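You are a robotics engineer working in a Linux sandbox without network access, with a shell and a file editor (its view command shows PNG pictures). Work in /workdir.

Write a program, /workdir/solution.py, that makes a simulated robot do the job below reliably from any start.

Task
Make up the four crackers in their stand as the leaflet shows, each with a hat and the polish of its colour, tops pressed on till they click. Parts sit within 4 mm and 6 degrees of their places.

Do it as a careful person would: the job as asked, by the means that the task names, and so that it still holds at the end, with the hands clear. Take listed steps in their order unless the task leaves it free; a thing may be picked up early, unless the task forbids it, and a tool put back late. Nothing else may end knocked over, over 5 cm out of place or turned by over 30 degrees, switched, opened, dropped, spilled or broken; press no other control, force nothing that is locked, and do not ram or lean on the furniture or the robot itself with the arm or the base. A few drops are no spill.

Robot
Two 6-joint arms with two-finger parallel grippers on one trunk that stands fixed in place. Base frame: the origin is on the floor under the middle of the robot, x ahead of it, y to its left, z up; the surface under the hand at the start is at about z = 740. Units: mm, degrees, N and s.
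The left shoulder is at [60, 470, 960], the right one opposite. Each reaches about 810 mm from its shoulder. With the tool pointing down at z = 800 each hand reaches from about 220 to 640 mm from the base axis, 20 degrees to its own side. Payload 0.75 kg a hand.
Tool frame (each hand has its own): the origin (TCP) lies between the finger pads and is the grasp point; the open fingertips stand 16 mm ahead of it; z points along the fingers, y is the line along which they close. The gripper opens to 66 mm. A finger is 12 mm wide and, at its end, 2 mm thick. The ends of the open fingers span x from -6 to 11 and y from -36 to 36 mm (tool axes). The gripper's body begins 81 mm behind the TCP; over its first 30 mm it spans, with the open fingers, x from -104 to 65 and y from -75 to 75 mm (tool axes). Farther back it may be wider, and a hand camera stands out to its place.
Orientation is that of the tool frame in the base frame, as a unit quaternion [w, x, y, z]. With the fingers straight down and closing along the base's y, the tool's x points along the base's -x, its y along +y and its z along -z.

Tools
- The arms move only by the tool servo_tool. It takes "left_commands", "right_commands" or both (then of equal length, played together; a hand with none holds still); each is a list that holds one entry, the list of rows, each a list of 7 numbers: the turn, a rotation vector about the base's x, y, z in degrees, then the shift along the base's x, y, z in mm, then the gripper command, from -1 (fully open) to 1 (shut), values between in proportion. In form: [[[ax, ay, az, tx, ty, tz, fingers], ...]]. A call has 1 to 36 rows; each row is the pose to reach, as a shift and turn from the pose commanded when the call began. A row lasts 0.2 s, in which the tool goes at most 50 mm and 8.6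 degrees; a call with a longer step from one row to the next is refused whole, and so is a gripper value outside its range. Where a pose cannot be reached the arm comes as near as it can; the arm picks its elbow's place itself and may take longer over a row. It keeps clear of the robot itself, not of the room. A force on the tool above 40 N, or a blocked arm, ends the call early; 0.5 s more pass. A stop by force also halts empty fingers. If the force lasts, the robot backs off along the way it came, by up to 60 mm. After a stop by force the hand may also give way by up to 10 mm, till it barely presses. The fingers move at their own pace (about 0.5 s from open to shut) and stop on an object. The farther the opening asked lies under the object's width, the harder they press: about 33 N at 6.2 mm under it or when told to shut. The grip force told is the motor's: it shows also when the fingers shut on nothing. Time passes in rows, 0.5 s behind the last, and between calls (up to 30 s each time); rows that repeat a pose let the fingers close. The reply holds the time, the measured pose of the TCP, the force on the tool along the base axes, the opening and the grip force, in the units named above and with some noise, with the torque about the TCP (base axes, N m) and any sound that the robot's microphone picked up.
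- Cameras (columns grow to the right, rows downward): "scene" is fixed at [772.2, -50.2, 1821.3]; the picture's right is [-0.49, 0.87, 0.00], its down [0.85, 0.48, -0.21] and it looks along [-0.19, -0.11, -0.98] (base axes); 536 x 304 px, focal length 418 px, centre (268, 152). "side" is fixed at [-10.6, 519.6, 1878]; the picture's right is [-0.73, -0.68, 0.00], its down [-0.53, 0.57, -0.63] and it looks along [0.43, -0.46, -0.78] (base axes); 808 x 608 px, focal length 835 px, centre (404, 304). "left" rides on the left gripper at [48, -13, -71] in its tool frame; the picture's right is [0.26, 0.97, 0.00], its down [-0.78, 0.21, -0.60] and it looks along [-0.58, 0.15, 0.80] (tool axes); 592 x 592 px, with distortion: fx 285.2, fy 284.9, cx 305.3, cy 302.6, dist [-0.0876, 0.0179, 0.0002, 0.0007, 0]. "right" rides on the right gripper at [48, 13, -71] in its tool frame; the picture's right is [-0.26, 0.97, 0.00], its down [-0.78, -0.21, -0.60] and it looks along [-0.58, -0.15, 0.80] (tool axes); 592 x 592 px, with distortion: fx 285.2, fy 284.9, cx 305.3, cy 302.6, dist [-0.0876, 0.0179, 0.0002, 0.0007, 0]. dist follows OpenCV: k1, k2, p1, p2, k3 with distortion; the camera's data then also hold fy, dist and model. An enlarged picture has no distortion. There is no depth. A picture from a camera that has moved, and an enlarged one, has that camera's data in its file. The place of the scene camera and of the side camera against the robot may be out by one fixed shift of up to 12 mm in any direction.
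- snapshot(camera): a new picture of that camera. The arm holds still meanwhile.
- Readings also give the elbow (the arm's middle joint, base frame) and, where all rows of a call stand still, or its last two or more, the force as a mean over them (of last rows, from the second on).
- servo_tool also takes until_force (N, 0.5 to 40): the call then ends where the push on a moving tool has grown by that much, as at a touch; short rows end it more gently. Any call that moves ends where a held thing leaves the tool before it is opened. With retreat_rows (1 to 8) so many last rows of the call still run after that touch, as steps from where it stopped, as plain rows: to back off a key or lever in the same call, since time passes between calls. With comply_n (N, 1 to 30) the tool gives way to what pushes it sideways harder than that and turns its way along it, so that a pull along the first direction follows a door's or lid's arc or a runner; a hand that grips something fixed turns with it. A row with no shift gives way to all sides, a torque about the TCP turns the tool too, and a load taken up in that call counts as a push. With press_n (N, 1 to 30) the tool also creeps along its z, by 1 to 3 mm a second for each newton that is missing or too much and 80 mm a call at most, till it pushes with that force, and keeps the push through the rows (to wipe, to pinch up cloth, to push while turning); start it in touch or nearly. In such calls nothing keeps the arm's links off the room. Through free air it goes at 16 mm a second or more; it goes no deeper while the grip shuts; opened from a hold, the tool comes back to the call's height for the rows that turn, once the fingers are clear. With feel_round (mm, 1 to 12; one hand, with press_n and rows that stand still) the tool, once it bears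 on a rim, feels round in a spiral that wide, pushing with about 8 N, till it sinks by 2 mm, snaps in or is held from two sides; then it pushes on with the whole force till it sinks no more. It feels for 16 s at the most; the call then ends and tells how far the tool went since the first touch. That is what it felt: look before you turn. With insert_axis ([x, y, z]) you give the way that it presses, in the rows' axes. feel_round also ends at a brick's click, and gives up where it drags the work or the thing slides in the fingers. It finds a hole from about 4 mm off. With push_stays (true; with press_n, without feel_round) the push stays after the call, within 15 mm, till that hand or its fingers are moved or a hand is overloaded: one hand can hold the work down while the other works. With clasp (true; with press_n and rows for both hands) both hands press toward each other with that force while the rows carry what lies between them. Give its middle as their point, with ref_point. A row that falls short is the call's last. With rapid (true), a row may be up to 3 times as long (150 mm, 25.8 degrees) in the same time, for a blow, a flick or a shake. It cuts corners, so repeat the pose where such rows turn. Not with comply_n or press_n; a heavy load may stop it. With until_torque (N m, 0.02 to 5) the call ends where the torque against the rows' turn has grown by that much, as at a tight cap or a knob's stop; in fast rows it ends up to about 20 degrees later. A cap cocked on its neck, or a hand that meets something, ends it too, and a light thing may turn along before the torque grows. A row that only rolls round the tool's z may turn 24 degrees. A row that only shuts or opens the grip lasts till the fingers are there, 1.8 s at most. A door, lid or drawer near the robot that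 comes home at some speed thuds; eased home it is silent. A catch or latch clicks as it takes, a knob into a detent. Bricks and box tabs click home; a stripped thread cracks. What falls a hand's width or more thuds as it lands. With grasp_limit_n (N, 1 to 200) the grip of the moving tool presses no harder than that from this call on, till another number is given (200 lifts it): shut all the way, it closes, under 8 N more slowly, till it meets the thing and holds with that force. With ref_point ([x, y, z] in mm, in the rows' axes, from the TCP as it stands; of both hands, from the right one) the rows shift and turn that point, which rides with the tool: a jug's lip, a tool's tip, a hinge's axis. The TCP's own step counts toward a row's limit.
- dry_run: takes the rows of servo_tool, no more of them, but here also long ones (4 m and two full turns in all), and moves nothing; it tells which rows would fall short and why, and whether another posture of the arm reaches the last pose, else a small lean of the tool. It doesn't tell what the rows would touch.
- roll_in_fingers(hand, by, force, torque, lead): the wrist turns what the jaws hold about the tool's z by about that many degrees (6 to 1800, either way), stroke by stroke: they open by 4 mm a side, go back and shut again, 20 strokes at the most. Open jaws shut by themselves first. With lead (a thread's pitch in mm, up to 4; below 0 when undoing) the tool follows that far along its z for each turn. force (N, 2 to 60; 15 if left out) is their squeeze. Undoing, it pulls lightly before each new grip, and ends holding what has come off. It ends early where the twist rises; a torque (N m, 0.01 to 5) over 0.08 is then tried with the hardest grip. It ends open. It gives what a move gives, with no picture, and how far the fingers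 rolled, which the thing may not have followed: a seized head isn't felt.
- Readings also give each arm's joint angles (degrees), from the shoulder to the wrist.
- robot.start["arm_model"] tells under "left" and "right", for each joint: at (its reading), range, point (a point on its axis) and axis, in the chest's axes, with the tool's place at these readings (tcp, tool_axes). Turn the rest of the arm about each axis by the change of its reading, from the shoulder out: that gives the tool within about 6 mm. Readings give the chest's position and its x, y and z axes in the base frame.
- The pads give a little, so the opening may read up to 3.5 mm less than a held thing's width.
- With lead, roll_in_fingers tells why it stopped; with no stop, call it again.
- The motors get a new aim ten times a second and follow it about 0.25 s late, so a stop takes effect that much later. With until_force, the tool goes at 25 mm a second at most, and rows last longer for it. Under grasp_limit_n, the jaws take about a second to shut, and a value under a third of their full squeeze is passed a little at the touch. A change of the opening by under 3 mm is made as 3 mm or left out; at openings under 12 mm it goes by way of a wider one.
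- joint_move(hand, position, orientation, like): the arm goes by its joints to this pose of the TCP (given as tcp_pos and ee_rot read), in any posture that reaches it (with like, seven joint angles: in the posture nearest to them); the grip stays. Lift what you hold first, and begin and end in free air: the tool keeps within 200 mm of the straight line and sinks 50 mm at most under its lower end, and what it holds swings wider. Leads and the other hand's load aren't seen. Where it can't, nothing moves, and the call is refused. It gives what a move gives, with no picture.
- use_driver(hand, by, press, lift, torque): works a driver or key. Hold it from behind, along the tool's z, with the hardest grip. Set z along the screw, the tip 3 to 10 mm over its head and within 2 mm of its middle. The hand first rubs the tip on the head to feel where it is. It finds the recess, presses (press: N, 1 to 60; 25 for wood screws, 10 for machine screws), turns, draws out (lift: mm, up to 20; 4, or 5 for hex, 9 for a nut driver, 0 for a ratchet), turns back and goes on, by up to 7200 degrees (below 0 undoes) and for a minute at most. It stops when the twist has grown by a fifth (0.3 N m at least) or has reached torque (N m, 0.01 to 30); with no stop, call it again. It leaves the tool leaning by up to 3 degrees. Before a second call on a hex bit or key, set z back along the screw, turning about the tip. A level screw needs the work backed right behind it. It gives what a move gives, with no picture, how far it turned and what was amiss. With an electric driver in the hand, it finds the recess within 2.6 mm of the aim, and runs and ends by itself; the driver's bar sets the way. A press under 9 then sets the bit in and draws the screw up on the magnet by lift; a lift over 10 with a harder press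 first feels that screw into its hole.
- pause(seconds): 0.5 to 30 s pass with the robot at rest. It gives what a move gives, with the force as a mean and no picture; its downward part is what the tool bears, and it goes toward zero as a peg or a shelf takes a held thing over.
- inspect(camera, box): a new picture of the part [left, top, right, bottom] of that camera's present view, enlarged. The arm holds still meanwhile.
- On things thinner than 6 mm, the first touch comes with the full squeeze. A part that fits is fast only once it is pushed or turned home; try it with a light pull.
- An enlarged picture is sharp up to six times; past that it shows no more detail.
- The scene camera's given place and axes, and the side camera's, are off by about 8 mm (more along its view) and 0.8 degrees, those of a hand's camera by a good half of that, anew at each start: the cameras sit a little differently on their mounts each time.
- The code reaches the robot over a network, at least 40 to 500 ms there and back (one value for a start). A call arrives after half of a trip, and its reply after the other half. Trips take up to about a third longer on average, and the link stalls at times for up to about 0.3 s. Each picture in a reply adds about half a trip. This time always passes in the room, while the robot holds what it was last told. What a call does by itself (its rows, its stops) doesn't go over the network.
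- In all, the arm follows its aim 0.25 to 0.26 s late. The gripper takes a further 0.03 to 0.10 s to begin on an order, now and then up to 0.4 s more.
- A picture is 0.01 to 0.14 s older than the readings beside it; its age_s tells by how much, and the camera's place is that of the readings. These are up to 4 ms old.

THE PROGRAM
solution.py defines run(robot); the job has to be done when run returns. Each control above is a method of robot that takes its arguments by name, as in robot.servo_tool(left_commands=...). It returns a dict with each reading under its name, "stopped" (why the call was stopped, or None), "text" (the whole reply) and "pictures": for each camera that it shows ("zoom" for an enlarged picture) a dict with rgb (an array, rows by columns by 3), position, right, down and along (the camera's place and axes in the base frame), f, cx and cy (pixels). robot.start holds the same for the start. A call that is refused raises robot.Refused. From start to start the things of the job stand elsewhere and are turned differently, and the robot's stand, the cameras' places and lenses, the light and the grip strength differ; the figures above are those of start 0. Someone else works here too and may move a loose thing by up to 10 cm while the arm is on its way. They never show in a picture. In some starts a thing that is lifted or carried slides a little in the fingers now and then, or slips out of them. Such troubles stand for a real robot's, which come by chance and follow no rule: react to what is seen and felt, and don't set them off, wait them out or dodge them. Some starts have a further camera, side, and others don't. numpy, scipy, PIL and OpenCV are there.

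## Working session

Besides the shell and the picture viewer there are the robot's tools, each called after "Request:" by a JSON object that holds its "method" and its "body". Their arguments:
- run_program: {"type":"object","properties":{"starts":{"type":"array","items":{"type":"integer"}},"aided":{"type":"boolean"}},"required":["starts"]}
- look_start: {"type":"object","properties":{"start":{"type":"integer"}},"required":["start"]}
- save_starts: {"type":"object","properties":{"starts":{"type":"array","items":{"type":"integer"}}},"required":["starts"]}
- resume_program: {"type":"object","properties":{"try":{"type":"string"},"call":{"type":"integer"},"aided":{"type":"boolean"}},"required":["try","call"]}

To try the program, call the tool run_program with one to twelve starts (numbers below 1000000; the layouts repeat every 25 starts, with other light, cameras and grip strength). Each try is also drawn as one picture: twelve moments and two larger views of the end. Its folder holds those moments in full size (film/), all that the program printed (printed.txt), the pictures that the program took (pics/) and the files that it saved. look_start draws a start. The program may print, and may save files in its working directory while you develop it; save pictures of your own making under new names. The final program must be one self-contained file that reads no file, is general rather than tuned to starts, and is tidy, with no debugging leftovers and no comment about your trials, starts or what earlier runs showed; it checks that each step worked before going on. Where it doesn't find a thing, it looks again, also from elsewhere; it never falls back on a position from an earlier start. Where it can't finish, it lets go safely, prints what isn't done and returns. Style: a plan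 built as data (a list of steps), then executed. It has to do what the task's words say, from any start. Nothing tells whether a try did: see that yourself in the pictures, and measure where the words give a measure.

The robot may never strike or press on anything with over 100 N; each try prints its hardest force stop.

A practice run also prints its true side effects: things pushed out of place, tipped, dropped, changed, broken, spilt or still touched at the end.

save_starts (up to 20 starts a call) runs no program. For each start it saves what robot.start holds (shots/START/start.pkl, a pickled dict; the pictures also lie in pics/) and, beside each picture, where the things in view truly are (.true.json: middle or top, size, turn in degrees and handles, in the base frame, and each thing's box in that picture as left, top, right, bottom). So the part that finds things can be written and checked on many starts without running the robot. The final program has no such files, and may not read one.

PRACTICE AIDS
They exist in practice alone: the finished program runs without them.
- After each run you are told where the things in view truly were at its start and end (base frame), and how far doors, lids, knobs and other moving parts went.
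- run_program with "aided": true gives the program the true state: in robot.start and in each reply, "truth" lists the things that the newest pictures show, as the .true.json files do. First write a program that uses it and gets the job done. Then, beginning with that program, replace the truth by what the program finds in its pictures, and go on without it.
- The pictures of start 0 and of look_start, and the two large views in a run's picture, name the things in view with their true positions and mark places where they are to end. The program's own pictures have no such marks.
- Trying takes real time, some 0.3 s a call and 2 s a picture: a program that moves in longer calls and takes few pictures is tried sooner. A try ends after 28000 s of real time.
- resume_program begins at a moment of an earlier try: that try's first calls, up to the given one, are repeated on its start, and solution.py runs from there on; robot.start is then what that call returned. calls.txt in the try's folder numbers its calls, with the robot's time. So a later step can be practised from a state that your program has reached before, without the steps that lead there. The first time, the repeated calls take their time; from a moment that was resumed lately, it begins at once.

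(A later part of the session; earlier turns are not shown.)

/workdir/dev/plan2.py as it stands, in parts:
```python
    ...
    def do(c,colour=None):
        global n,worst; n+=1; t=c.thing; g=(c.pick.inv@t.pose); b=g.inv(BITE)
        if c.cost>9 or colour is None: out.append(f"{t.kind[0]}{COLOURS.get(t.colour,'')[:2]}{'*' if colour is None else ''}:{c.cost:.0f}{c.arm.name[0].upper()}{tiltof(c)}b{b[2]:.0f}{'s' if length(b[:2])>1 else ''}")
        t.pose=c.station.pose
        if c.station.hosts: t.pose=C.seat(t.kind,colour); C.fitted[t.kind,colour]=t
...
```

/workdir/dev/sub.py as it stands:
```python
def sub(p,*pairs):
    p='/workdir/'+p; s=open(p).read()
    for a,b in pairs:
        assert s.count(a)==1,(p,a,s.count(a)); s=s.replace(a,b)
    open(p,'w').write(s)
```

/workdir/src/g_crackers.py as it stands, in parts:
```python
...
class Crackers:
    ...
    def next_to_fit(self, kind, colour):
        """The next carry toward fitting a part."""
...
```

```bash
cd /workdir && cat src/f_plan.py src/g_crackers.py
```

```text
# ------------------------------------------------------------------------------------ planning


@dataclass(frozen=True)
class Handling:
    """How a kind of part is held, and how it goes into its host. Heights in the stand count from a socket's floor."""

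    bites: tuple  # heights on the part at which it may be gripped; only the first does for fitting it
    width: float  # its width there
    squeeze: float
    host: str
    seat: float  # where its lower end comes to rest
    mouth: float  # where it enters its host
    hover: float  # the height at which it is brought there
    drop: float  # about how far over its seat it is let go, so that the fingers stay off the host


HANDLING = {"base": Handling((77, 95), 48, 12, "stand", 0, 26, 54, 0),
            "hat": Handling((41,), 34, 8, "base", 66, 102, 130, 8),
            "polish": Handling((58,), 15, 12, "hat", 66, 114, 142, 4),
            "top": Handling((36, 14, 102, 110), 47, 14, "base", 88.7, 102, 152, 0)}
BACK_OFF, LIFT = 55.0, 35.0
CRUISE = TABLE + 110  # long ways keep over anything loose, wherever it may have got to
TRUNK = Thing("trunk", BLACK, Pose(), Shape(slab((-200, -700, 500), (183, 700, 846), BLACK)))


def packed(low, high, radius=11.0):
    """Spheres that cover the faces of a box."""
    axes = [np.linspace(a + 0.7 * radius, b - 0.7 * radius, int((b - a) / (1.9 * radius)) + 1) for a, b in zip(low, high)]
    return [(*point, radius) for point in itertools.product(*axes) if any(v in (a[0], a[-1]) for v, a in zip(point, axes))]


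HAND_BODY = np.array(packed((-20, -76, -104), (20, 76, -75)) + packed((-115, -27, -142), (-58, 27, -92))
                     + packed((-42, -26, -140), (22, 26, -100)) + [(0, 0, z, 34) for z in (-150, -175, -200)])
CAMERA_BODY = np.array([(52, -13, -82, 17), (38, -10, -92, 13), (24, -6, -100, 13)])
FINGER_SKIN = np.vstack([np.linspace(FINGER[i], FINGER[j], 6) for i, j in ((0, 3), (2, 4), (1, 6), (2, 8))]
                        + [FINGER[5:], FINGER[[5, 6, 7]] / 2 + FINGER[[8, 7, 8]] / 2])


def finger_skin(opening):
    return np.vstack([(FINGER_SKIN + opening / 2 * Y) * [1, side, 1] for side in (1, -1)])


def part_spheres(thing):
    """Small spheres on a part's skin, in its own frame."""
    heights = np.linspace(4, thing.height - 4, int(thing.height / 16) + 2)
    return np.array([(*(heading(a) * (thing.radius - 4) + h * Z), 4.5) for a in range(0, 360, 30) for h in heights])


def gaps(centres, radii, things, floor):
    """For each row of spheres, how near it comes to the floor and the things (40 at the most)."""
    gap = np.minimum((centres[..., 2] - radii).min(1) - floor, 40)
    for thing in things:
        near = np.nonzero(((centres - thing.middle) ** 2).sum(-1) < (thing.shape.reach + 25 + radii) ** 2)
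        np.minimum.at(gap, near[0], distance(thing, centres[near]) - radii[near[1]])
    return gap


def clearance(arm, angles, opening, things, touchable=(), load=None, floor=TABLE):
    """How near the arm comes to anything at each set of angles.

    The fingers and the load, a part given in the tool's frame, may touch the touchable things.
    """
    tool, (elbow, wrist, _, _) = arm.pose_at(angles), links(angles + arm.errors[:6])
    body, things = np.vstack([HAND_BODY, CAMERA_BODY * [1, arm.side, 1, 1]]), [*things, TRUNK]
    forearm = arm.shoulder + wrist[:, None] + (elbow - wrist)[:, None] * np.linspace(0.1, 0.8, 6)[:, None]
    gap = gaps(np.hstack([tool(body[:, :3]), forearm]), np.r_[body[:, 3], np.full(6, 42)], things, floor)
    skin, others = finger_skin(opening), [thing for thing in things if thing not in touchable]
    gap = np.minimum(gap, gaps(tool(skin), np.zeros(len(skin)), others, floor - 3))
    if load:
        spheres = part_spheres(load)
        gap = np.minimum(gap, gaps(tool(load.pose(spheres[:, :3])), spheres[:, 3], others, floor))
    return gap


def route(arm, goal, things):
    """A path of joint angles to the goal that keeps clear of the things, going up and in where it has to."""
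    load = arm.held and arm.held.at(arm.grasp)
    if not np.isfinite(goal).all():
        raise Trouble(f"the {arm.name} arm does not reach there")

    def room(a, b, floor=TABLE):
        return clearance(arm, np.array([a, *between(a, b, 14)]), max(arm.grip, arm.opening), things, (), load, floor)

    def detours(end, slack):
        need = min(room(end, end).min() - 2, 16)
        vias = [np.clip(end + [0, -lift - 0.9 * fold, fold, 0, 0, 0], LOWEST - 10, HIGHEST + 5)
                for lift in (0, 5, 12, 22, 35) for fold in (0, 10, 25)]
        rooms = [(room(end, via).min(), via) for via in vias if room(via, via, CRUISE).min() >= 22]
        need = min(need, max([need - slack, *[gap for gap, _ in rooms]]))
        return [via for gap, via in rooms if gap >= need]

    def effort(path):
        return sum(np.abs((b - a) * [1, 1.5, 1, 0.3, 0.3, 0.2]).max() for a, b in zip([arm.angles, *path], path))

    for path in sorted(([a, b, goal] for a, b in itertools.product(detours(arm.angles, 20), detours(goal, 3))), key=effort):
        if room(*path[:2], CRUISE).min() >= 22:
            return [b for a, b in zip([arm.angles, *path], path) if np.abs(b - a).max() > 0.01]
    raise Trouble(f"the {arm.name} arm has no free way")


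def grasps(kind):
    """The ways to hold a part, as its pose in the tool's frame; what speaks against each; which do for fitting it."""
    bites, tilts = HANDLING[kind].bites, (0, 15, 30, 40, 48, 55, 62, 69, 76, 83, 90, 100, 110, 120, 130, 140, 150)
    ways = [way for way in itertools.product(bites, (0, 7), tilts, (0, 180)) if kind != "top" or way[0] > 60 or way[2] >= 40]
    bite, shallow, tilt, flip = np.array(ways, float).T
    poses = (hand_pose(np.outer(bite, Z), 0, tilt) @ Pose(about(Z, flip), -about(Z, flip) @ BITE - np.outer(shallow, Z))).inv
    costs = 2.5 * (flip > 0) + 0.3 * np.searchsorted(np.sort(np.abs(np.subtract(bites, bites[0]))), np.abs(bite - bites[0]))
    return poses, costs + 0.6 * shallow + (tilt / 90) ** 2, (bite == bites[0]) & (shallow == 0)


def wide_enough(kind):
    return min(HANDLING[kind].width + 18, 62)


@dataclass(eq=False)
class Station:
    """A pose at which a part is taken up or put down, with what is around it there."""

    pose: Pose
    around: list
    hosts: tuple = ()
    rise: float = LIFT  # how far straight up it has to go from there

    def rate(self, arm, thing, grasp):
        """For each grasp: what speaks against using it here, and the tool's pose at the best spin about the part."""
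        spins = Pose(about(Z, np.arange(0, 360, 6)))
        tools = self.pose @ spins[None] @ grasp.inv[:, None]
        stops = np.stack([arm.angles_for(tools.shifted(shift)) for shift in (0, -BACK_OFF * tools.axis, self.rise * Z)], 2)
        able = within_limits(stops).all(2) & (np.ptp(stops, axis=2).max(2) < 50) & (tools.axis[..., 2] < -0.1)
        strain = np.maximum((LOWEST + [0, 0, 23, 60, 21, 20] - stops) / [9, 9, 20, 60, 14, 20], 0) ** 2
        strain += np.maximum((stops - HIGHEST + [0, 6, 25, 60, 15, 20]) / [9, 3, 20, 60, 15, 20], 0) ** 2
        cost, here = np.full(able.shape, np.inf), thing.at(self.pose)
        if able.any():
            gap = clearance(arm, stops[able].reshape(-1, 6), wide_enough(thing.kind), [*self.around, here], [here, *self.hosts])
            gap = gap.reshape(-1, 3).min(1)
            cost[able] = np.where(gap > 2, strain[able].sum(2).max(1) + (np.maximum(16 - gap, 0) / 6) ** 2, np.inf)
        best = cost.argmin(1)
        return cost.min(1), tools[np.arange(len(best)), best]


def free_places(arms, thing, around, count, ways):
    """Stations for a part that rests in these ways, at the table's roomiest places within easy reach."""
    grid = np.stack(np.meshgrid(np.arange(290.0, 620, 15), np.arange(-600.0, 400, 15), [TABLE + 20]), -1).reshape(-1, 3)
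    girth = thing.height / 2 if thing.at(ways[0]).lying else thing.radius
    room = np.min([distance(other, grid) for other in (*around, TRUNK)], 0) - girth
    far = np.array([length(grid - arm.shoulder) for arm in arms])
    merit = np.minimum(room, 70) - np.maximum(far.max(0) - 650, 0) / 8 - np.maximum(far.min(0) - 600, 0) / 3
    points = []
    for k in np.argsort(-merit):
        if room[k] > 18 and len(points) < count and all(length(grid[k] - point) > 70 for point in points):
            points.append(grid[k])
    return [Station(way.shifted(point * [1, 1, 0]), around) for point in points for way in ways]


@dataclass
class Carry:
    """One arm takes a part to a station."""

    thing: Thing
    arm: Arm
    pick: Pose  # the tool's pose at the part
    rise: float  # how far straight up it lifts the part
    station: Station
    cost: float  # of the part's whole way to its goal


class Planner:
    """Finds how to take one part from its station to a goal, by way of free places on the table if need be."""

    RELAY = 4.0

    def __init__(self, arms, thing, source, goal):
        self.arms, self.thing, self.source, self.goal = arms, thing, source, goal
        self.grasps, self.grasp_costs, fitting = grasps(thing.kind)
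        self.costs, self.tools = {}, {}
        self.rate(source, np.ones_like(fitting))
        self.rate(goal, fitting)

    def rate(self, station, wanted):
        """Notes, for each arm and wanted grasp, the cost and the tool's pose at a station."""
        costs, self.tools[station] = zip(*[station.rate(arm, self.thing, self.grasps[wanted]) for arm in self.arms])
        self.costs[station] = np.full((len(self.arms), len(wanted)), np.inf)
        self.costs[station][:, wanted] = costs

    def chain(self, *relays):
        """The first carry of the way through these stations."""
        stations = self.source, *relays, self.goal
        legs = [self.costs[a] + self.costs[b] + self.grasp_costs for a, b in zip(stations, stations[1:])]
        side, k = np.unravel_index(legs[0].argmin(), legs[0].shape)
        cost = sum(leg.min() for leg in legs) + self.RELAY * len(relays)
        return Carry(self.thing, self.arms[side], self.tools[self.source][side][k], self.source.rise, stations[1], cost)

    def first_carry(self, keep_off=(), direct=True):
        """The first carry of the cheapest way, whose relays keep off some further things."""
        best, relays, ways = self.chain(), [], resting_ways(self.thing)
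        if not direct:
            best.cost = np.inf
        ends = np.array([self.costs[self.source], self.costs[self.goal]])
        least = ends.min((1, 2)).sum()
        for count, resting, bearable in ((10, ways[:1], 6), (3, ways[1::4], 10))[:1 + self.thing.lying]:
            for relay in free_places(self.arms, self.thing, [*self.source.around, *keep_off], count, resting):
                if best.cost > least + bearable + 0.3 * len(relays):
                    self.rate(relay, np.isfinite(ends).any((0, 1)))
                    relays.append(relay)
                    best = min(best, self.chain(relay), key=lambda carry: carry.cost)
        return min([best, *[self.chain(*pair) for pair in itertools.permutations(relays, 2)]], key=lambda carry: carry.cost)


# --------------------------------------------------------------------------------- the crackers

SEATED_SPREAD = np.array([1.3, 1.3, 0.4, 0.5, 0.5, 0.1])  # how far a part in its place may be from that place


class Crackers:
    """Which parts are in their places, where the others belong, and which to move next."""

    AWKWARD = 14.0  # a way that costs more than this is worth clearing

    def __init__(self, world):
        self.world, self.fitted, self.clicked = world, {}, set()

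    def loose(self):
        return [thing for thing in self.world.around(*self.fitted.values()) if thing.kind in PARTS]

    def covered(self):
        """The fitted parts that a later one hides from above."""
        return [part for colour in COLOURS for part in self.hosts(colour)[1:-1]]

    def undone(self):
        missing = [f"the {name} cracker has no {kind}" for colour, name in COLOURS.items() for kind in PARTS
                   if (kind, colour) not in self.fitted]
        return missing + [f"the {name} top has not clicked" for colour, name in COLOURS.items() if colour not in self.clicked]

    def host(self, kind, colour):
        return self.fitted.get((HANDLING[kind].host, colour), self.world.stand)

    def hosts(self, colour):
        return [self.world.stand] + [self.fitted[kind, colour] for kind in PARTS if (kind, colour) in self.fitted]

    def seat(self, kind, colour):
        host = self.host(kind, colour)
        floor = SOCKETS[colour] if host is self.world.stand else -HANDLING[host.kind].seat * Z
        return host.pose @ Pose(p=floor + HANDLING[kind].seat * Z)

    def settle(self, colour):
        """Believes this cracker's fitted parts to be in their places, give or take their play."""
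        for part in self.hosts(colour)[1:]:
            self.world.put(part, self.seat(part.kind, colour), SEATED_SPREAD)

    def review(self):
        """A fitted part that has turned up elsewhere is loose again; one that hasn't is in its place."""
        if self.world.stand in self.world.known:
            for (kind, colour), part in list(self.fitted.items()):
                if part in self.world.known and length(part.pose.p - self.seat(kind, colour).p) > 40:
                    del self.fitted[kind, colour]
                    self.clicked.discard(colour)
            for colour in COLOURS:
                self.settle(colour)

    def to_come(self, kind):
        """The parts that may stand in the sockets by the time that it is this kind's turn."""
        return [Thing(earlier, colour, self.seat(earlier, colour))
                for earlier in PARTS[:PARTS.index(kind) + 1] for colour in COLOURS]

    def colour_of(self, thing):
        if thing.colour in COLOURS:
            return thing.colour
        return min(COLOURS, key=lambda colour: length(self.seat(thing.kind, colour).p - thing.middle))

    def goal(self, thing, colour, around):
        how = HANDLING[thing.kind]
        return Station(self.seat(thing.kind, colour).shifted(how.drop * Z), around, self.hosts(colour),
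                       how.hover - how.seat - how.drop)

    def source(self, thing, around):
        """The station of a loose part, which may be stuck on its way into a cracker."""
        for colour in COLOURS:
            if length((thing.pose.p - self.seat(thing.kind, colour).p)[:2]) < 15:
                return replace(self.goal(thing, colour, around), pose=thing.pose)
        return Station(thing.pose, around)

    def walled_in(self, thing):
        """Whether the crackers, as they grow, would make this part much harder to get at."""
        fixed = [other for other in self.world.known if other.kind not in PARTS]
        poses, costs, _ = grasps(thing.kind)

        def cost(around):
            return min((Station(thing.pose, around).rate(arm, thing, poses)[0] + costs).min() for arm in self.world.arms)

        return distance(self.world.stand, thing.middle) < 200 and cost(fixed + self.to_come(thing.kind)) > cost(fixed) + 3

    def way_in(self, thing, colour, without=None):
        around = self.world.around(thing, without)
        return Planner(self.world.arms, thing, self.source(thing, around), self.goal(thing, colour, around)).first_carry()

    def way_aside(self, thing, without=None):
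        around = self.world.around(thing, without)
        goal = self.goal(thing, self.colour_of(thing), [other for other in around if other.kind not in PARTS])
        planner = Planner(self.world.arms, thing, self.source(thing, around), goal)
        return planner.first_carry([thing, *self.to_come(thing.kind)], direct=False)

    def cleared(self, thing, way):
        """The first carry of a part's way or, where loose parts block that way, one that moves such a part aside."""
        best = way(None)
        if best.cost > self.AWKWARD:
            ends = np.array([thing.middle, best.station.pose.p])
            near = sorted((other for other in self.loose() if other is not thing), key=lambda other: distance(other, ends).min())
            for other in [other for other in near if distance(other, ends).min() < 150][:5]:
                eased = min(way(other).cost, 100) + Planner.RELAY
                if eased < best.cost:
                    aside = self.way_aside(other)
                    best = min(best, replace(aside, cost=eased + aside.cost), key=lambda carry: carry.cost)
        if not np.isfinite(best.cost):
            raise Trouble(f"{thing} is out of reach")
        return best

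    def next_to_fit(self, kind, colour):
        """The next carry toward fitting a part."""
        parts = [thing for thing in self.loose() if thing.kind == kind and thing.colour in (colour, PINK)]
        if not parts:
            raise Trouble(f"no such {kind} is to be seen")
        if len(parts) > 1:
            parts.sort(key=lambda thing: self.way_in(thing, colour).cost)
        return self.cleared(parts[0], lambda without: self.way_in(parts[0], colour, without))

    def next_to_free(self):
        """The next carry toward leaving no part where the crackers would wall it in, or None."""
        for thing in self.loose():
            if self.walled_in(thing):
                return self.cleared(thing, lambda without: self.way_aside(thing, without))
        return None
```

```bash
cd /workdir && cat src/h_job.py
```

```text
# ------------------------------------------------------------------------------------- the job

# Where the hands go to look the table over: bearing from the shoulder (inward), reach, height, roll and lean.
LOOKOUTS = ((40, 330, 1040, 0, 0), (70, 380, 1020, -35, 12), (40, 500, 1020, 30, -12), (5, 400, 1030, -20, 10))


def backed(tool, by):
    return tool.shifted(-by * tool.axis)


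class Hands:
    """What the arms do with one part. Each action looks whether it has worked, and raises Trouble if it hasn't."""

    def __init__(self, world, crackers):
        self.world, self.crackers = world, crackers
        self.way_back = {}  # for an arm that is among the things, the pose to which it can go straight back

    def park(self, *arms):
        for arm in arms:
            if np.abs(arm.angles - arm.parked).max() > 8:
                arm.follow(route(arm, arm.parked, self.world.known))

    def travel(self, arm, pose):
        self.park(*[other for other in self.world.arms if other is not arm])
        arm.follow(route(arm, arm.angles_for(pose), self.world.known))

    def go_back(self, arm):
        arm.move(self.way_back.pop(arm))

    def watch(self, arm, *things):
        """Takes a look, in which these things have to be about where they are believed."""
        if arm.held and not arm.holding:
            raise Trouble(f"{arm.held} has slipped out of the fingers")
        matches = self.world.look(arm, [thing for thing in things if thing is not arm.held])
        for thing in things:
            if matches.get(thing, 1) < MISSING:
                self.world.forget(thing)
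                raise Trouble(f"{thing} is not where it was")

    def grasp(self, arm, thing, pick):
        how, hold, lead = HANDLING[thing.kind], thing.pose.inv @ pick, np.zeros(3)
        arm.grip = wide_enough(thing.kind)
        self.travel(arm, backed(pick, BACK_OFF))
        self.way_back[arm] = arm.pose
        self.world.loosen(thing, resting_spread(thing, 1.5))
        self.watch(arm, thing)
        for _ in range(3):
            arm.move(backed(thing.pose @ hold, 28))
            self.watch(arm, thing)
            arm.move((thing.pose @ hold).shifted(lead))
            self.watch(arm, thing)
            miss = arm.pose(BITE) - (thing.pose @ hold)(BITE)
            if length(miss) < 3.8:
                break
            lead = np.clip(lead - 0.6 * miss, -4, 4)
        arm.set_grip(0, how.squeeze)
        if not how.width - 12 < arm.opening < how.width + 4:
            raise Trouble(f"the fingers closed to {arm.opening:.0f} mm on {thing}")
        arm.held, arm.grasp = thing, arm.pose.inv @ thing.pose
        self.world.forget(thing)

    def take(self, carry):
        self.grasp(carry.arm, carry.thing, carry.pick)
        self.way_back[carry.arm] = carry.arm.pose.shifted(carry.rise * Z)
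        self.go_back(carry.arm)
        self.watch(carry.arm)

    def let_go(self, arm, pose, spread):
        thing, arm.held = arm.held, None
        self.world.put(thing, pose, spread)
        self.way_back[arm] = backed(arm.pose, BACK_OFF)
        arm.set_grip(wide_enough(thing.kind))
        self.go_back(arm)

    def placing(self, arm, stations):
        """The pose, spin included, at which the arm can best put what it holds at one of the stations."""
        ratings = [station.rate(arm, arm.held, arm.grasp[None]) for station in stations]
        costs, tools = min(ratings, key=lambda rating: rating[0][0], default=([np.inf], None))
        if not np.isfinite(costs[0]):
            raise Trouble(f"{arm.held} lies so in the fingers that it cannot be put there")
        return tools[0] @ arm.grasp

    def set_down(self, arm, place):
        thing = arm.held
        self.travel(arm, place.shifted(LIFT * Z) @ arm.grasp.inv)
        self.way_back[arm] = arm.pose
        self.watch(arm)
        arm.move(place.shifted(14 * Z) @ arm.grasp.inv)
        self.watch(arm)
        arm.move(place.shifted(-1.5 * Z) @ arm.grasp.inv, 8)
        self.let_go(arm, place, resting_spread(thing.at(place), 3))
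        self.watch(arm, thing)

    def put_aside(self, arm):
        """Sets the held part down anywhere: standing if it can be, else lying, else as it is held."""
        thing, ways, place = arm.held, resting_ways(arm.held), None
        around = self.world.known + (self.crackers.to_come("top") if self.world.stand in self.world.known else [])
        as_held = on_table(thing, hand_pose(0 * Z, -40 * arm.side, 25).R @ arm.grasp.R)
        for count, resting in ((12, ways[:1]), (6, ways[1::4]), (12, [as_held])):
            with suppress(Trouble):
                place = place or self.placing(arm, free_places(self.world.arms, thing, around, count, resting))
        if place is None:
            raise Trouble(f"there is no place to set {thing} down")
        self.set_down(arm, place)

    def aim(self, arm, mouth):
        """Steers the held part's end over a mouth by the light joints, then lowers it in by the shoulder alone."""
        end = arm.grasp.p
        for tolerance in (0.5, 0.6, 0.7, 0.8, 1.0, 1.3, np.inf):
            slopes, way = levers(arm.angles + arm.errors[:6], end), mouth - arm.pose(end)
            aside = (way - slopes[1] * min(way[2], 0) / slopes[1, 2])[:2]
            if length(aside) < tolerance:
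                break
            ease = np.array([0.1, 0, 0, 1, 1, 0])
            change = ease * np.linalg.lstsq((slopes[:, :2] * ease[:, None]).T, aside, rcond=None)[0]
            arm.step(change * (length(slopes * change[:, None]) > 0.25))
        arm.step(np.eye(6)[1] * (way[2] - 7) / slopes[1, 2])

    def holding_at(self, arm, point):
        """The tool's pose with the held part upright and its lower end at a point."""
        turned = arm.pose.R @ arm.grasp.R
        return Pose(swing(turned[:, 2], Z) @ turned, point) @ arm.grasp.inv

    def watch_seat(self, arm, colour, *things):
        """Takes a look at the held part and at its cracker, which may have been pushed. Gives the part's seat."""
        self.world.loosen(self.world.stand, resting_spread(self.world.stand, 1) * [1, 1, 0, 0, 0, 1])
        self.crackers.settle(colour)
        self.watch(arm, arm.held, *things)
        return self.crackers.seat(arm.held.kind, colour).p

    def enter(self, arm, colour, farther):
        """Tries to put the held part's end into its host, aiming so many millimetres farther from the camera.

        Gives the part's seat if it is in, else None.
        """
        thing, how, crackers = arm.held, HANDLING[arm.held.kind], self.crackers
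        host, depth = crackers.host(thing.kind, colour), how.mouth - how.seat
        if abs(arm.grasp.inv(BITE)[2] - how.bites[0]) > 20:
            raise Trouble(f"{thing} has slid too far in the fingers")
        place = self.placing(arm, [crackers.goal(thing, colour, self.world.known)])
        self.travel(arm, place.shifted((how.hover - how.seat - how.drop) * Z) @ arm.grasp.inv)
        self.way_back[arm] = arm.pose
        seat = self.watch_seat(arm, colour, *[host] * (host is self.world.stand))
        arm.move(self.holding_at(arm, seat + (depth + 11) * Z), 8)
        seat = self.watch_seat(arm, colour, host)
        self.aim(arm, seat + depth * Z + farther * unit((seat - arm.camera().p) * [1, 1, 0]))
        for radius in (2, None):
            self.watch_seat(arm, colour)
            if arm.pose(arm.grasp.p)[2] < seat[2] + depth - 4.5:
                return seat
            if radius:
                arm.wiggle(arm.grasp.p, radius, 2)
        self.way_back[arm] = arm.pose.shifted((how.hover - how.mouth) * Z)
        self.go_back(arm)
        self.watch_seat(arm, colour)
        return None

    def lower(self, arm, colour, seat):
        """Lowers the held part in its host, as far as it goes with the fingers clear of the host."""
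        thing, host = arm.held, self.crackers.host(arm.held.kind, colour)
        skin = np.vstack([finger_skin(opening) for opening in np.linspace(arm.opening, wide_enough(thing.kind), 4)])
        drop = next((height for height in range(20) if not HANDLING[thing.kind].drop
                     or distance(host, self.holding_at(arm, seat + height * Z)(skin)).min() > 3), 20)
        for _ in range(4):
            arm.move(self.holding_at(arm, seat + drop * Z), 8)
            self.watch_seat(arm, colour)
            if arm.pose(arm.grasp.p)[2] < seat[2] + drop + 3.5:
                return
        raise Trouble(f"{thing} sticks on its way in")

    def press(self, arm):
        """Presses the held top down, harder and harder, till it clicks or slides in the fingers."""
        angles, start, aside, squeeze = arm.angles, arm.pose(BITE), np.zeros(3), HANDLING["top"].squeeze
        for push in np.arange(2.0, 32, 2):
            moved = arm.pose(BITE) - start
            if arm.clicked or moved[2] < -12:
                break
            aside -= 0.3 * moved * [1, 1, 0]
            arm.bear(angles, aside - push * Z, min(squeeze + push, 32))
        arm.bear(arm.angles, np.zeros(3), squeeze)

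    def leave(self, arm, colour):
        """Lets go of a part in its place, and looks whether it sits there."""
        thing, crackers = arm.held, self.crackers
        seat, crackers.fitted[thing.kind, colour] = crackers.seat(thing.kind, colour), thing
        if thing.kind == "top" and arm.clicked:
            crackers.clicked.add(colour)
        self.let_go(arm, seat, SEATED_SPREAD)
        crackers.settle(colour)
        height = self.world.height_of(arm, thing)
        if colour not in crackers.clicked and height != 0:
            del crackers.fitted[thing.kind, colour]
            if height is None:
                self.world.forget(thing)
            else:
                self.world.put(thing, seat.shifted(height * Z), 2 * SEATED_SPREAD)
            raise Trouble(f"{thing} does not sit in its place")

    def insert(self, arm, colour):
        thing, arm.clicked = arm.held, False
        seats = (self.enter(arm, colour, farther) for farther in (0, 0, 1.5, -1.5))
        seat = next((seat for seat in seats if seat is not None), None)
        if seat is None:
            raise Trouble(f"{thing} does not go into its place")
        try:
            self.lower(arm, colour, seat)
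            if thing.kind == "top":
                self.press(arm)
        except Trouble:
            if arm.holding and not arm.clicked:  # else it may well be in its place
                raise
        self.leave(arm, colour)

    def withdraw(self, arm):
        """Takes the hand out from among the things, holding on only to what it carries."""
        arm.rest()
        if arm.grip == 0 and not (arm.held and arm.holding):
            arm.held = None
            arm.set_grip(min(arm.opening + 18, WIDE_OPEN))
        if arm in self.way_back:
            self.go_back(arm)


class Job:
    """The actions that the plan is made of."""

    TRIES = 8

    def __init__(self, robot):
        self.world, self.errors, self.upset = World(robot), (Trouble, robot.Refused), False
        self.crackers = Crackers(self.world)
        self.hands = Hands(self.world, self.crackers)
        self.asides = itertools.cycle((0, -15, 12))  # each look around is from other places than the last

    def attempt(self, step):
        """Carries out a step, recovering from trouble and trying again. Tells whether it got done."""
        for _ in range(self.TRIES):
            try:
                if self.upset:
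                    self.recover()
                getattr(self, step.action)(*step.part)
                return True
            except self.errors as trouble:
                print(f"{step}: {trouble}")
                self.upset = True
        return False

    def recover(self):
        """After trouble: gets the hands clear and empty, and finds out where things are now."""
        for arm in self.world.arms:
            self.hands.withdraw(arm)
        self.survey()
        for arm in self.world.arms:
            if arm.held:
                self.hands.put_aside(arm)
        self.look_around()
        self.upset = False

    def survey(self):
        self.hands.park(*self.world.arms)
        self.world.survey(self.crackers.covered())
        self.crackers.review()

    def look_around(self, everywhere=False):
        """Looks the table over with the hands' cameras: from everywhere, or till nothing is lost."""
        aside = next(self.asides)
        for arm, (inward, reach, height, roll, lean) in itertools.product(self.world.arms, LOOKOUTS):
            if everywhere or self.world.lost:
                azimuth = -arm.side * (inward + aside)
                pose = hand_pose((arm.shoulder + reach * heading(azimuth)) * [1, 1, 0] + height * Z, azimuth, 0)
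                self.hands.travel(arm, pose @ Pose(about(X, lean) @ about(Z, roll)))
                self.world.look(arm, seeking=True)
                self.crackers.review()

    def carry_out(self, carry, colour=None):
        self.hands.take(carry)
        if carry.station.hosts:
            self.hands.insert(carry.arm, colour)
        else:
            self.hands.set_down(carry.arm, self.hands.placing(carry.arm, [carry.station]))

    def find(self):
        """Finds the things. The views from all sides also show how the arms differ from their readings."""
        self.survey()
        self.look_around(everywhere=True)
        if self.world.lost:
            raise Trouble(f"{self.world.lost[0]} is not to be seen")

    def free(self):
        """Sets aside the parts that would be out of reach behind the crackers."""
        for _ in self.world.things:
            carry = self.crackers.next_to_free()
            if carry is None:
                return
            self.carry_out(carry)

    def fit(self, kind, colour):
        """Puts a part in its place, and before it any earlier one of its cracker that has come out."""
        for _ in range(10):
            missing = [due for due in PARTS[:PARTS.index(kind) + 1] if (due, colour) not in self.crackers.fitted]
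            if not missing:
                return
            if self.world.stand in self.world.lost:
                raise Trouble("the stand is not to be seen")
            self.carry_out(self.crackers.next_to_fit(missing[0], colour), colour)
        raise Trouble(f"the {kind} gets no nearer to its place")

    def click(self, kind, colour):
        """Presses a top again that has not clicked."""
        self.fit(kind, colour)
        if colour not in self.crackers.clicked:
            top = self.crackers.fitted[kind, colour]
            carry = self.crackers.way_in(top, colour)
            if not carry.station.hosts or not np.isfinite(carry.cost):
                raise Trouble(f"{top} is out of reach")
            self.hands.grasp(carry.arm, top, carry.pick)
            carry.arm.clicked = False
            with suppress(Trouble):
                self.hands.press(carry.arm)
            self.hands.leave(carry.arm, colour)
        if colour not in self.crackers.clicked:
            raise Trouble("no click was heard")

    def finish(self):
        self.hands.park(*self.world.arms)


@dataclass(frozen=True)
class Step:
    """An action of the Job, and the part (kind, colour) that it is for."""

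    action: str
    part: tuple = ()

    def __str__(self):
        return self.action + (f" the {self.part[0]} of the {COLOURS[self.part[1]]} cracker" if self.part else "")


def make_plan(job):
    """The leaflet's steps. In each, the socket that is hardest to reach comes first."""
    order = sorted(COLOURS, key=lambda colour: -min(length(job.crackers.seat("base", colour).p - arm.shoulder)
                                                   for arm in job.world.arms))
    return [Step("free"),
            *[Step("fit", (kind, colour)) for kind in PARTS for colour in order],
            Step("survey"),
            *[Step("click", ("top", colour)) for colour in order]]


def run(robot):
    job, held_up = Job(robot), set()
    job.attempt(Step("find"))
    if all(thing.kind in PARTS for thing in job.world.lost):
        for step in make_plan(job):
            cracker = step.part[1:]
            if not (step.action == "fit" and cracker in held_up) and not job.attempt(step):
                held_up.add(cracker)
    job.attempt(Step("finish"))
    for lack in job.crackers.undone():
        print(f"Not done: {lack}.")
```

```bash
cd /workdir && cat dev/x_dbg.py dev/plan2.py dev/build.sh dev/lib.py
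```

```text
# ---- development layer (never part of the final program)
import pickle, time, traceback, os
np.set_printoptions(precision=1, suppress=True, linewidth=200)
T0 = time.time(); N = dict(call=0, look=0); LOG = open('log.txt', 'w')
def log(*a):
    print(f"[{N['call']}]", *a, file=LOG, flush=True)
def say(*a):
    log(*a); print(f"[{N['call']}]", *a, flush=True)
class Spy:
    def __init__(s, r): s.r = r; s.start = r.start; s.Refused = r.Refused; s.last = None
    def __getattr__(s, name):
        f = getattr(s.r, name)
        def g(**k):
            rep = f(**k); N['call'] += 1; s.last = rep
            odd = {x: rep[x] for x in rep if x not in s.start and 'mean' not in x and 'joints allow' not in x}
            if rep.get('stopped') or (odd and name == 'servo_tool'): log('   !!', name, rep.get('stopped'), odd, [l for l in rep['text'].split('\n') if not l.startswith(('clock','left','right','chest'))])
            if name in ('snapshot',): s.pic = rep['pictures']
            return rep
        return g
def _overlay(view, cam, things, im, col, others=()):
    for t in things:
        o = Outline(view, cam, t, [x for x in list(things) + list(others) if x is not t], spacing=4)
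        if len(o):
            for u in o.drawn(view, cam, t.pose)[0] + .5:
                if 0 <= u[0] < im.shape[1] and 0 <= u[1] < im.shape[0]: im[int(u[1]), int(u[0])] = col
    return im
def _short(t): return (COLOURS.get(t.colour, '')[:2] + t.kind[0]) if t.kind in PARTS else t.kind
_look = World.look
def look(self, arm, focus=(), seeking=False):
    before = arm.pose; rel = [arm.pose.inv(t.pose.p) for t in focus]; g0 = arm.grasp; t0 = time.process_time()
    state = pickle.dumps(dict(errors=[a.errors for a in self.arms], cov=self.covariance, things=[(t.kind, t.colour, t.pose.R, t.pose.p, t in self.known) for t in self.things],
                              arm=arm.name, mount=(arm.mount.R, arm.mount.p), told=(arm.told_mount.R, arm.told_mount.p), opening=arm.opening, focus=[self.things.index(t) for t in focus],
                              held=arm.held and (self.things.index(arm.held), arm.grasp.R, arm.grasp.p), looked=arm.looked_from))
    v = _look(self, arm, focus, seeking)
    t1 = time.process_time(); N['look'] += 1
    view = View.of(arm.robot.pic[arm.name]); im = view.image.astype(np.uint8)[:, :, ::-1].copy()
    pickle.dump((state, arm.robot.pic[arm.name]), open(f"L{N['call']:04d}.pkl", 'wb'))
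    r = arm.riders(); near = [t for t in self.known if arm.camera().inv(t.middle)[2] > 0]
    _overlay(view, arm.camera(), near, im, (0, 255, 255), r); _overlay(view, arm.camera(), r[1:], im, (255, 255, 0), near + r[:1])
    cv2.imwrite(f"L{N['call']:04d}.jpg", im, [1, 92])
    s = f"   look {arm.name[0]} {t1 - t0:.1f}s jump {before.twist_to(arm.pose)[:3]} " + ' '.join(f"{_short(t)}:{q*100:.0f}" for t, q in v.items() if t in focus or t is arm.held or q < .3)
    for t, a in zip(focus, rel): s += f" | {_short(t)} moved {arm.pose.inv(t.pose.p) - a} at {t.pose.p} ax {t.pose.axis[:2] * 57.3}"
    if arm.held: s += f" | grasp d {g0.twist_to(arm.grasp)} end {arm.pose(arm.grasp.p)}"
    log(s); return v
World.look = look
_move = Arm.move
def move(self, pose, pace=12.0):
    d = self.pose.twist_to(pose); _move(self, pose, pace); log(f"   move {self.name[0]} by {d[:3]} miss {pose.twist_to(self.pose)[:3]} F {self.force} op {self.opening}")
Arm.move = move
_step = Arm.step
def step(self, change):
    a, e = self.angles, self.pose(self.grasp.p); want = self.pose_at(a + change)(self.grasp.p); _step(self, change)
    log(f"   step {np.array2string(change, precision=2)} by {want - e} miss {self.pose(self.grasp.p) - want} dq miss {np.array2string(self.angles - a - change, precision=2)} F {self.force}")
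Arm.step = step
_grip = Arm.set_grip
def set_grip(self, opening, force=200):
    _grip(self, opening, force); log(f"   grip {opening} {force} -> {self.opening} ff {self.robot.last[self.name + '_finger_force']}")
Arm.set_grip = set_grip
_bear = Arm.bear
def bear(self, angles, force, squeeze):
    _bear(self, angles, force, squeeze); log(f"   bear {force} sq {squeeze} moved {self.pose_at(angles).twist_to(self.pose)} F {self.force} open {self.opening} {'CLICK' if self.clicked else ''}")
Arm.bear = bear
_route = route
def route(arm, goal, things):
    t0 = time.process_time(); p = _route(arm, goal, things); log(f"   route {arm.name[0]} {time.process_time() - t0:.1f}s", *[q.round() for q in p]); return p
def _wrap(name, text, cls=Hands):
    f = getattr(cls, name)
    def g(self, *a, **k):
        if name == 'take': save_state(JOB)
        log(f"{name} {text(*a)} t={time.time() - T0:.0f}"); return f(self, *a, **k)
    setattr(cls, name, g)
_ws = Hands.watch_seat
def watch_seat(self, arm, colour, *things):
    seat = _ws(self, arm, colour, *things); d = arm.pose(arm.grasp.p) - seat; s = unit((seat - arm.camera().p) * [1, 1, 0]); how = HANDLING[arm.held.kind]
    log(f"   off {arm.held.kind} along {d @ s:.1f} across {d @ np.cross(Z, s):.1f} over mouth {d[2] - how.mouth + how.seat:.1f} tilt {angle_between((arm.pose @ arm.grasp).axis, Z):.1f}"); return seat
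Hands.watch_seat = watch_seat
_wig = Arm.wiggle
def wiggle(self, point, radius, down):
    a = self.pose(point); _wig(self, point, radius, down); log(f"   wiggle moved {self.pose(point) - a} F {self.force}")
Arm.wiggle = wiggle
_ho = World.height_of
def height_of(self, arm, thing):
    h = _ho(self, arm, thing); log(f"seated {thing} {h}"); return h
World.height_of = height_of
def _carry(c):
    g = c.pick.inv @ c.thing.pose; b = g.inv(BITE)
    return f"{c.thing} {c.thing.middle} {c.arm.name} tilt {angle_between(g.axis, -Z):.0f} bite {b[2]:.0f}{' shallow' if length(b[:2]) > 1 else ''}{' flip' if g.axis[0] > 0.01 else ''} cost {c.cost:.1f} to {c.station.pose.p}"
_wrap('take', _carry)
_wrap('set_down', lambda a, place: f"{place.p} {place.axis}")
_wrap('enter', lambda a, col, far: f"{a.held} {COLOURS[col]} {far}")
_wrap('recover', lambda: "", Job)
_survey = World.survey
def survey(self, fitted):
    t0 = time.process_time(); _survey(self, fitted); log(f"survey {time.process_time() - t0:.0f}s lost", [str(t) for t in self.lost])
World.survey = survey
ARM_KEYS = 'errors more_sag more_play aim grip looked_from pictures angles'.split()
def save_state(job):
    w = job.world; P = lambda p: (p.R, p.p)
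    pickle.dump(dict(start=job.first, arms=[{k: getattr(a, k) for k in ARM_KEYS} | dict(told=P(a.told_mount)) for a in w.arms], cov=w.covariance, scene=w.scene.errors,
                     things=[P(t.pose) for t in w.things], known=[w.things.index(t) for t in w.known], clicked=job.crackers.clicked, fitted={k: w.things.index(t) for k, t in job.crackers.fitted.items()}), open(f"S{N['call']:04d}.pkl", 'wb'))
RESUME = None
_init = Job.__init__
def init(self, robot):
    global JOB; JOB = self
    st = RESUME and pickle.load(open(RESUME, 'rb'))
    if st: robot.start = st['start']; N['call'] = int(RESUME[-8:-4])
    _init(self, robot); self.first = robot.start
    if st:
        w = self.world; rep = robot.pause(seconds=0.5); w.covariance, w.scene.errors = st['cov'], st['scene']
        for a, d in zip(w.arms, st['arms']):
            a.told_mount = Pose(*d.pop('told')); a.__dict__.update(d); a.read(rep)
        for t, p in zip(w.things, st['things']): t.pose = Pose(*p)
        w.known = [w.things[i] for i in st['known']]; self.crackers.fitted.update({k: w.things[i] for k, i in st['fitted'].items()})
        self.find = lambda: None; self.crackers.clicked = st['clicked']
        if any(k[0] == 'base' for k in st['fitted']): self.free = lambda: None
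Job.__init__ = init
_print = print
def print(*a, **k):
    if k: return _print(*a, **k)
    log('TROUBLE', *a); _print(f"[{N['call']}]", *a, flush=True)
def report(world):
    for t in world.known: log(f"   {t} {t.middle} ax {t.pose.axis[:2] * 57.3}")
    for a in world.arms: log('  ', a.name, 'errors', a.errors, 'mountq', a.mount_quality, 'more', a.more_sag * 10, a.more_play * 10)
_run = run
def run(robot):
    try: _run(Spy(robot))
    finally: log('END', f't={time.time() - T0:.0f}'); report(JOB.world)
exec(open('/workdir/dev/lib.py').read())
off=float(sys.argv[1]); r=FakeRobot(0); w0=World(r)
def tiltof(c): return int(round(angle_between(c.pick.axis,-c.thing.pose.axis)))
for s in map(int,sys.argv[2:]):
    w=World.__new__(World); w.arms=w0.arms; T=layout(s); w.stand=[t for t in T if t.kind=='stand'][0]; w.known=w.things=T
    for a in w.arms: a.errors=np.zeros(18); a.errors[1]=off
    class J: world=w; crackers=Crackers(w)
    C=J.crackers; t0=time.time(); out=[]; n=0; worst=0
    def do(c,colour=None):
        global n,worst; n+=1; t=c.thing; g=(c.pick.inv@t.pose); b=g.inv(BITE)
        if c.cost>9 or colour is None: out.append(f"{t.kind[0]}{COLOURS.get(t.colour,'')[:2]}{'*' if colour is None else ''}:{c.cost:.0f}{c.arm.name[0].upper()}{tiltof(c)}b{b[2]:.0f}{'s' if length(b[:2])>1 else ''}")
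        t.pose=c.station.pose
        if c.station.hosts: t.pose=C.seat(t.kind,colour); C.fitted[t.kind,colour]=t
    for st in make_plan(J):
        try:
            if st.action=='free':
                for _ in range(10):
                    c=C.next_to_free()
                    if c is None: break
                    do(c)
            if st.action=='fit':
                for _ in range(6):
                    do(C.next_to_fit(st.kind,st.colour),st.colour)
                    if (st.kind,st.colour) in C.fitted: break
                else: out.append(f'LOOP({st})')
        except Trouble as e: out.append(f'FAIL({st}: {e})')
    print(s,'%.0fs'%(time.time()-t0),n,' '.join(out),flush=True)
#!/bin/bash
# dev/build.sh [extra files]: src/*.py (+ extras) -> solution.py
cd /workdir; cat src/*.py "$@" > solution.py; python -m py_compile solution.py
import glob,json,pickle,sys,time,os
for f in sorted(glob.glob('/workdir/src/*.py')): exec(compile(open(f).read(),f,'exec'))
sys.path.insert(0,'/workdir/dev'); from mont import mont
np.set_printoptions(precision=2,suppress=True,linewidth=200)
CN={v:k for k,v in COLOURS.items()}
def loadpng(png):
    p=json.load(open(png[:-4]+'.json')); p['rgb']=cv2.imread(png)[:,:,::-1].copy(); return View.of(p)
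def start(s): return pickle.load(open(f'/workdir/shots/{s}/start.pkl','rb'))
def mk(t):
    w=t['name'].split(); kind=w[-1]; c=CN.get(w[0],PINK if kind=='hat' else WOOD); H=SHAPES[kind].high[2]
    R=swing(Z,heading(t['yaw'])) if t['tilt']>45 else turn([0,0,t['yaw']]) if kind=='stand' else np.eye(3)
    return Thing(kind,c,Pose(R,np.array(t['centre'])-R[:,2]*H/2))
def truth(s):
    th={}
    for f in glob.glob(f'/workdir/shots/{s%25}/pics/*.true.json'):
        for t in json.load(open(f))['things']: th[(t['name'],tuple(t['centre']))]=t
    return [mk(th[k]) for k in sorted(th)]
def overlay(view,cam,things,sc=1,im=None,col=(0,255,255),others=()):
    if im is None:
        im=view.image.astype(np.uint8)[:,:,::-1].copy()
        if sc!=1: im=cv2.resize(im,None,fx=sc,fy=sc,interpolation=cv2.INTER_CUBIC)
    for t in things:
        o=Outline(view,cam,t,[x for x in list(things)+list(others) if x is not t],spacing=2.5/sc)
        if len(o):
            for u in (o.drawn(view,cam,t.pose)[0]+.5)*sc:
                if 0<=u[0]<im.shape[1] and 0<=u[1]<im.shape[0]: im[int(u[1]),int(u[0])]=col
    return im
def readpose(r,h): q=r[h+'_ee_rot']; return Pose(Rotation.from_quat([*q[1:],q[0]]).as_matrix(),r[h+'_tcp_pos'])
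def allthings():
    return [Thing('leaflet',CREAM,Pose()),Thing('stand',WOOD,Pose())]+[Thing(k,PINK if k=='hat' else c,Pose()) for k in PARTS for c in COLOURS]
class FakeRobot:
    def __init__(s,n): s.start=start(n)
def layout(s):
    ex=pickle.load(open('/workdir/dev/extra0.pkl','rb'))|pickle.load(open('/workdir/dev/extra13.pkl','rb')); ex[17,'leaflet']=(np.eye(3),np.array([750,-60,740.]))
    return truth(s)+[Thing('top',BLUE,Pose(*ex[s%25,'top'])),Thing('leaflet',CREAM,Pose(*ex[s%25,'leaflet']))]
```

```bash
cd /workdir && PYTHONPATH=dev python - <<'E'
from sub import sub
sub('dev/plan2.py',("do(C.next_to_fit(st.kind,st.colour),st.colour)","do(C.next_to_fit(*st.part),st.part[1])"),("if (st.kind,st.colour) in C.fitted","if st.part in C.fitted"))
E
(OMP_NUM_THREADS=1 python dev/plan2.py 0 0 1 5 7 > /tmp/p1.txt 2>&1 &) ; OMP_NUM_THREADS=1 python dev/plan2.py 0 3 8 9 13 > /tmp/p2.txt 2>&1; sleep 20; cat /tmp/p1.txt /tmp/p2.txt
```

```text
0 39s 21 
1 46s 20 bgr*:5R55b95 tbl:12R62b102
5 46s 19 h*:5R40b41
7 34s 20 tre:14L90b14s
3 34s 19 
8 49s 19 h*:5R48b41
9 55s 21 bbl*:5R48b77 tgr*:10R100b36 tre:10L110b36
13 30s 17 
```

```bash
cd /workdir && dev/build.sh dev/x_dbg.py && cat /tmp/p1.txt /tmp/p2.txt; ls runs | tail -3
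```

```text
0 39s 21 
1 46s 20 bgr*:5R55b95 tbl:12R62b102
5 46s 19 h*:5R40b41
7 34s 20 tre:14L90b14s
3 34s 19 
8 49s 19 h*:5R48b41
9 55s 21 bbl*:5R48b77 tgr*:10R100b36 tre:10L110b36
13 30s 17 
022_start3
023_start0
023_start3
```

Request:
{"method": "run_program", "body": {"starts": [0,3]}}

```text
start 0: the program ran to its end; ended at 1177 s after 541 calls; force stops 0; side effects: none; picture: runs/024_start0/film.png
truly, at the start (base frame, mm): cracker stand middle [653.0, -80.0, 757.0], turned 91.0 degrees; red cracker base middle [499.0, -271.0, 791.0], turned 93.0 degrees; rolled paper hat middle [541.0, -13.0, 764.0], turned -7.0 degrees; red nail polish middle [535.0, 175.0, 773.0], turned -16.0 degrees; green cracker base middle [639.0, 174.0, 791.0], turned -54.0 degrees; rolled paper hat middle [479.0, -17.0, 764.0], turned 17.0 degrees; green nail polish middle [612.0, -420.0, 773.0], turned 81.0 degrees; gold cracker base middle [708.0, -387.0, 791.0], turned 33.0 degrees; rolled paper hat middle [402.0, -360.0, 764.0], turned -85.0 degrees; gold nail polish middle [621.0, -377.0, 773.0], turned 167.0 degrees; blue cracker base middle [367.0, -11.0, 791.0], turned 173.0 degrees; rolled paper hat middle [483.0, -484.0, 764.0], turned -157.0 degrees; blue nail polish middle [635.0, -312.0, 773.0], turned -41.0 degrees; red cracker top middle [570.0, 271.0, 764.0], turned -19.0 degrees; green cracker top middle [407.0, -180.0, 764.0], turned -121.0 degrees; gold cracker top middle [416.0, 157.0, 764.0], turned 124.0 degrees
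truly, at the end (base frame, mm): cracker stand middle [653.0, -80.0, 757.0], turned 91.0 degrees; red cracker base middle [646.0, -200.0, 799.0], turned 44.0 degrees; rolled paper hat middle [646.0, -200.0, 838.0], turned -24.0 degrees; red nail polish middle [646.0, -200.0, 847.0], turned -98.0 degrees; green cracker base middle [646.0, -119.0, 799.0], turned -66.0 degrees; rolled paper hat middle [644.0, 40.0, 838.0], turned -23.0 degrees; green nail polish middle [645.0, -119.0, 847.0], turned 57.0 degrees; gold cracker base middle [644.0, -40.0, 799.0], turned -1.0 degrees; rolled paper hat middle [646.0, -119.0, 838.0], turned -138.0 degrees; gold nail polish middle [645.0, -41.0, 847.0], turned -121.0 degrees; blue cracker base middle [643.0, 41.0, 799.0], turned 117.0 degrees; rolled paper hat middle [644.0, -41.0, 838.0], turned 162.0 degrees; blue nail polish middle [645.0, 40.0, 847.0], turned 18.0 degrees; red cracker top middle [646.0, -200.0, 895.0], turned -91.0 degrees; green cracker top middle [646.0, -119.0, 895.0], turned -153.0 degrees; gold cracker top middle [644.0, -40.0, 895.0], turned -72.0 degrees
[444] fit the top of the green cracker: the right arm was stopped: stopped in row 6 (right hand): the held thing left the tool; the commanded pose is now the measured one

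start 3: the program ran to its end; ended at 1128 s after 642 calls; force stops 0; side effects: none; picture: runs/024_start3/film.png
truly, at the start (base frame, mm): cracker stand middle [609.0, -86.0, 757.0], turned -109.0 degrees; red cracker base middle [445.0, -194.0, 791.0], turned -13.0 degrees; rolled paper hat middle [677.0, 139.0, 764.0], turned 165.0 degrees; red nail polish middle [352.0, -27.0, 773.0], turned -67.0 degrees; green cracker base middle [453.0, 324.0, 791.0], turned 125.0 degrees; rolled paper hat middle [427.0, 99.0, 764.0], turned 1.0 degrees; green nail polish middle [616.0, -286.0, 773.0], turned 1.0 degrees; gold cracker base middle [334.0, -247.0, 791.0], turned 149.0 degrees; rolled paper hat middle [272.0, -357.0, 764.0], turned -39.0 degrees; gold nail polish middle [448.0, -118.0, 773.0], turned -77.0 degrees; blue cracker base middle [258.0, -15.0, 791.0], turned -27.0 degrees; rolled paper hat middle [676.0, -315.0, 764.0], turned 75.0 degrees; blue nail polish middle [515.0, -296.0, 773.0], turned -76.0 degrees; red cracker top middle [589.0, 232.0, 764.0], turned -177.0 degrees; green cracker top middle [403.0, -497.0, 764.0], turned 159.0 degrees; gold cracker top middle [407.0, 7.0, 764.0], turned -91.0 degrees
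truly, at the end (base frame, mm): cracker stand middle [609.0, -86.0, 757.0], turned -109.0 degrees; red cracker base middle [655.0, 25.0, 799.0], turned -166.0 degrees; rolled paper hat middle [655.0, 26.0, 838.0], turned 106.0 degrees; red nail polish middle [655.0, 25.0, 847.0], turned 23.0 degrees; green cracker base middle [628.0, -51.0, 799.0], turned 41.0 degrees; rolled paper hat middle [601.0, -127.0, 838.0], turned -53.0 degrees; green nail polish middle [627.0, -49.0, 847.0], turned -35.0 degrees; gold cracker base middle [602.0, -126.0, 799.0], turned 60.0 degrees; rolled paper hat middle [576.0, -202.0, 838.0], turned -142.0 degrees; gold nail polish middle [599.0, -126.0, 847.0], turned -101.0 degrees; blue cracker base middle [577.0, -202.0, 799.0], turned -23.0 degrees; rolled paper hat middle [627.0, -50.0, 838.0], turned 25.0 degrees; blue nail polish middle [576.0, -203.0, 847.0], turned -94.0 degrees; red cracker top middle [655.0, 25.0, 895.0], turned 120.0 degrees; green cracker top middle [628.0, -51.0, 895.0], turned -135.0 degrees; gold cracker top middle [602.0, -126.0, 895.0], turned 173.0 degrees
[324] fit the polish of the gold cracker: gold polish is not where it was
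[364] fit the polish of the gold cracker: gold polish is not where it was
[431] fit the polish of the blue cracker: the right arm cannot go straight to where it should
[475] fit the polish of the blue cracker: blue polish is not where it was
```

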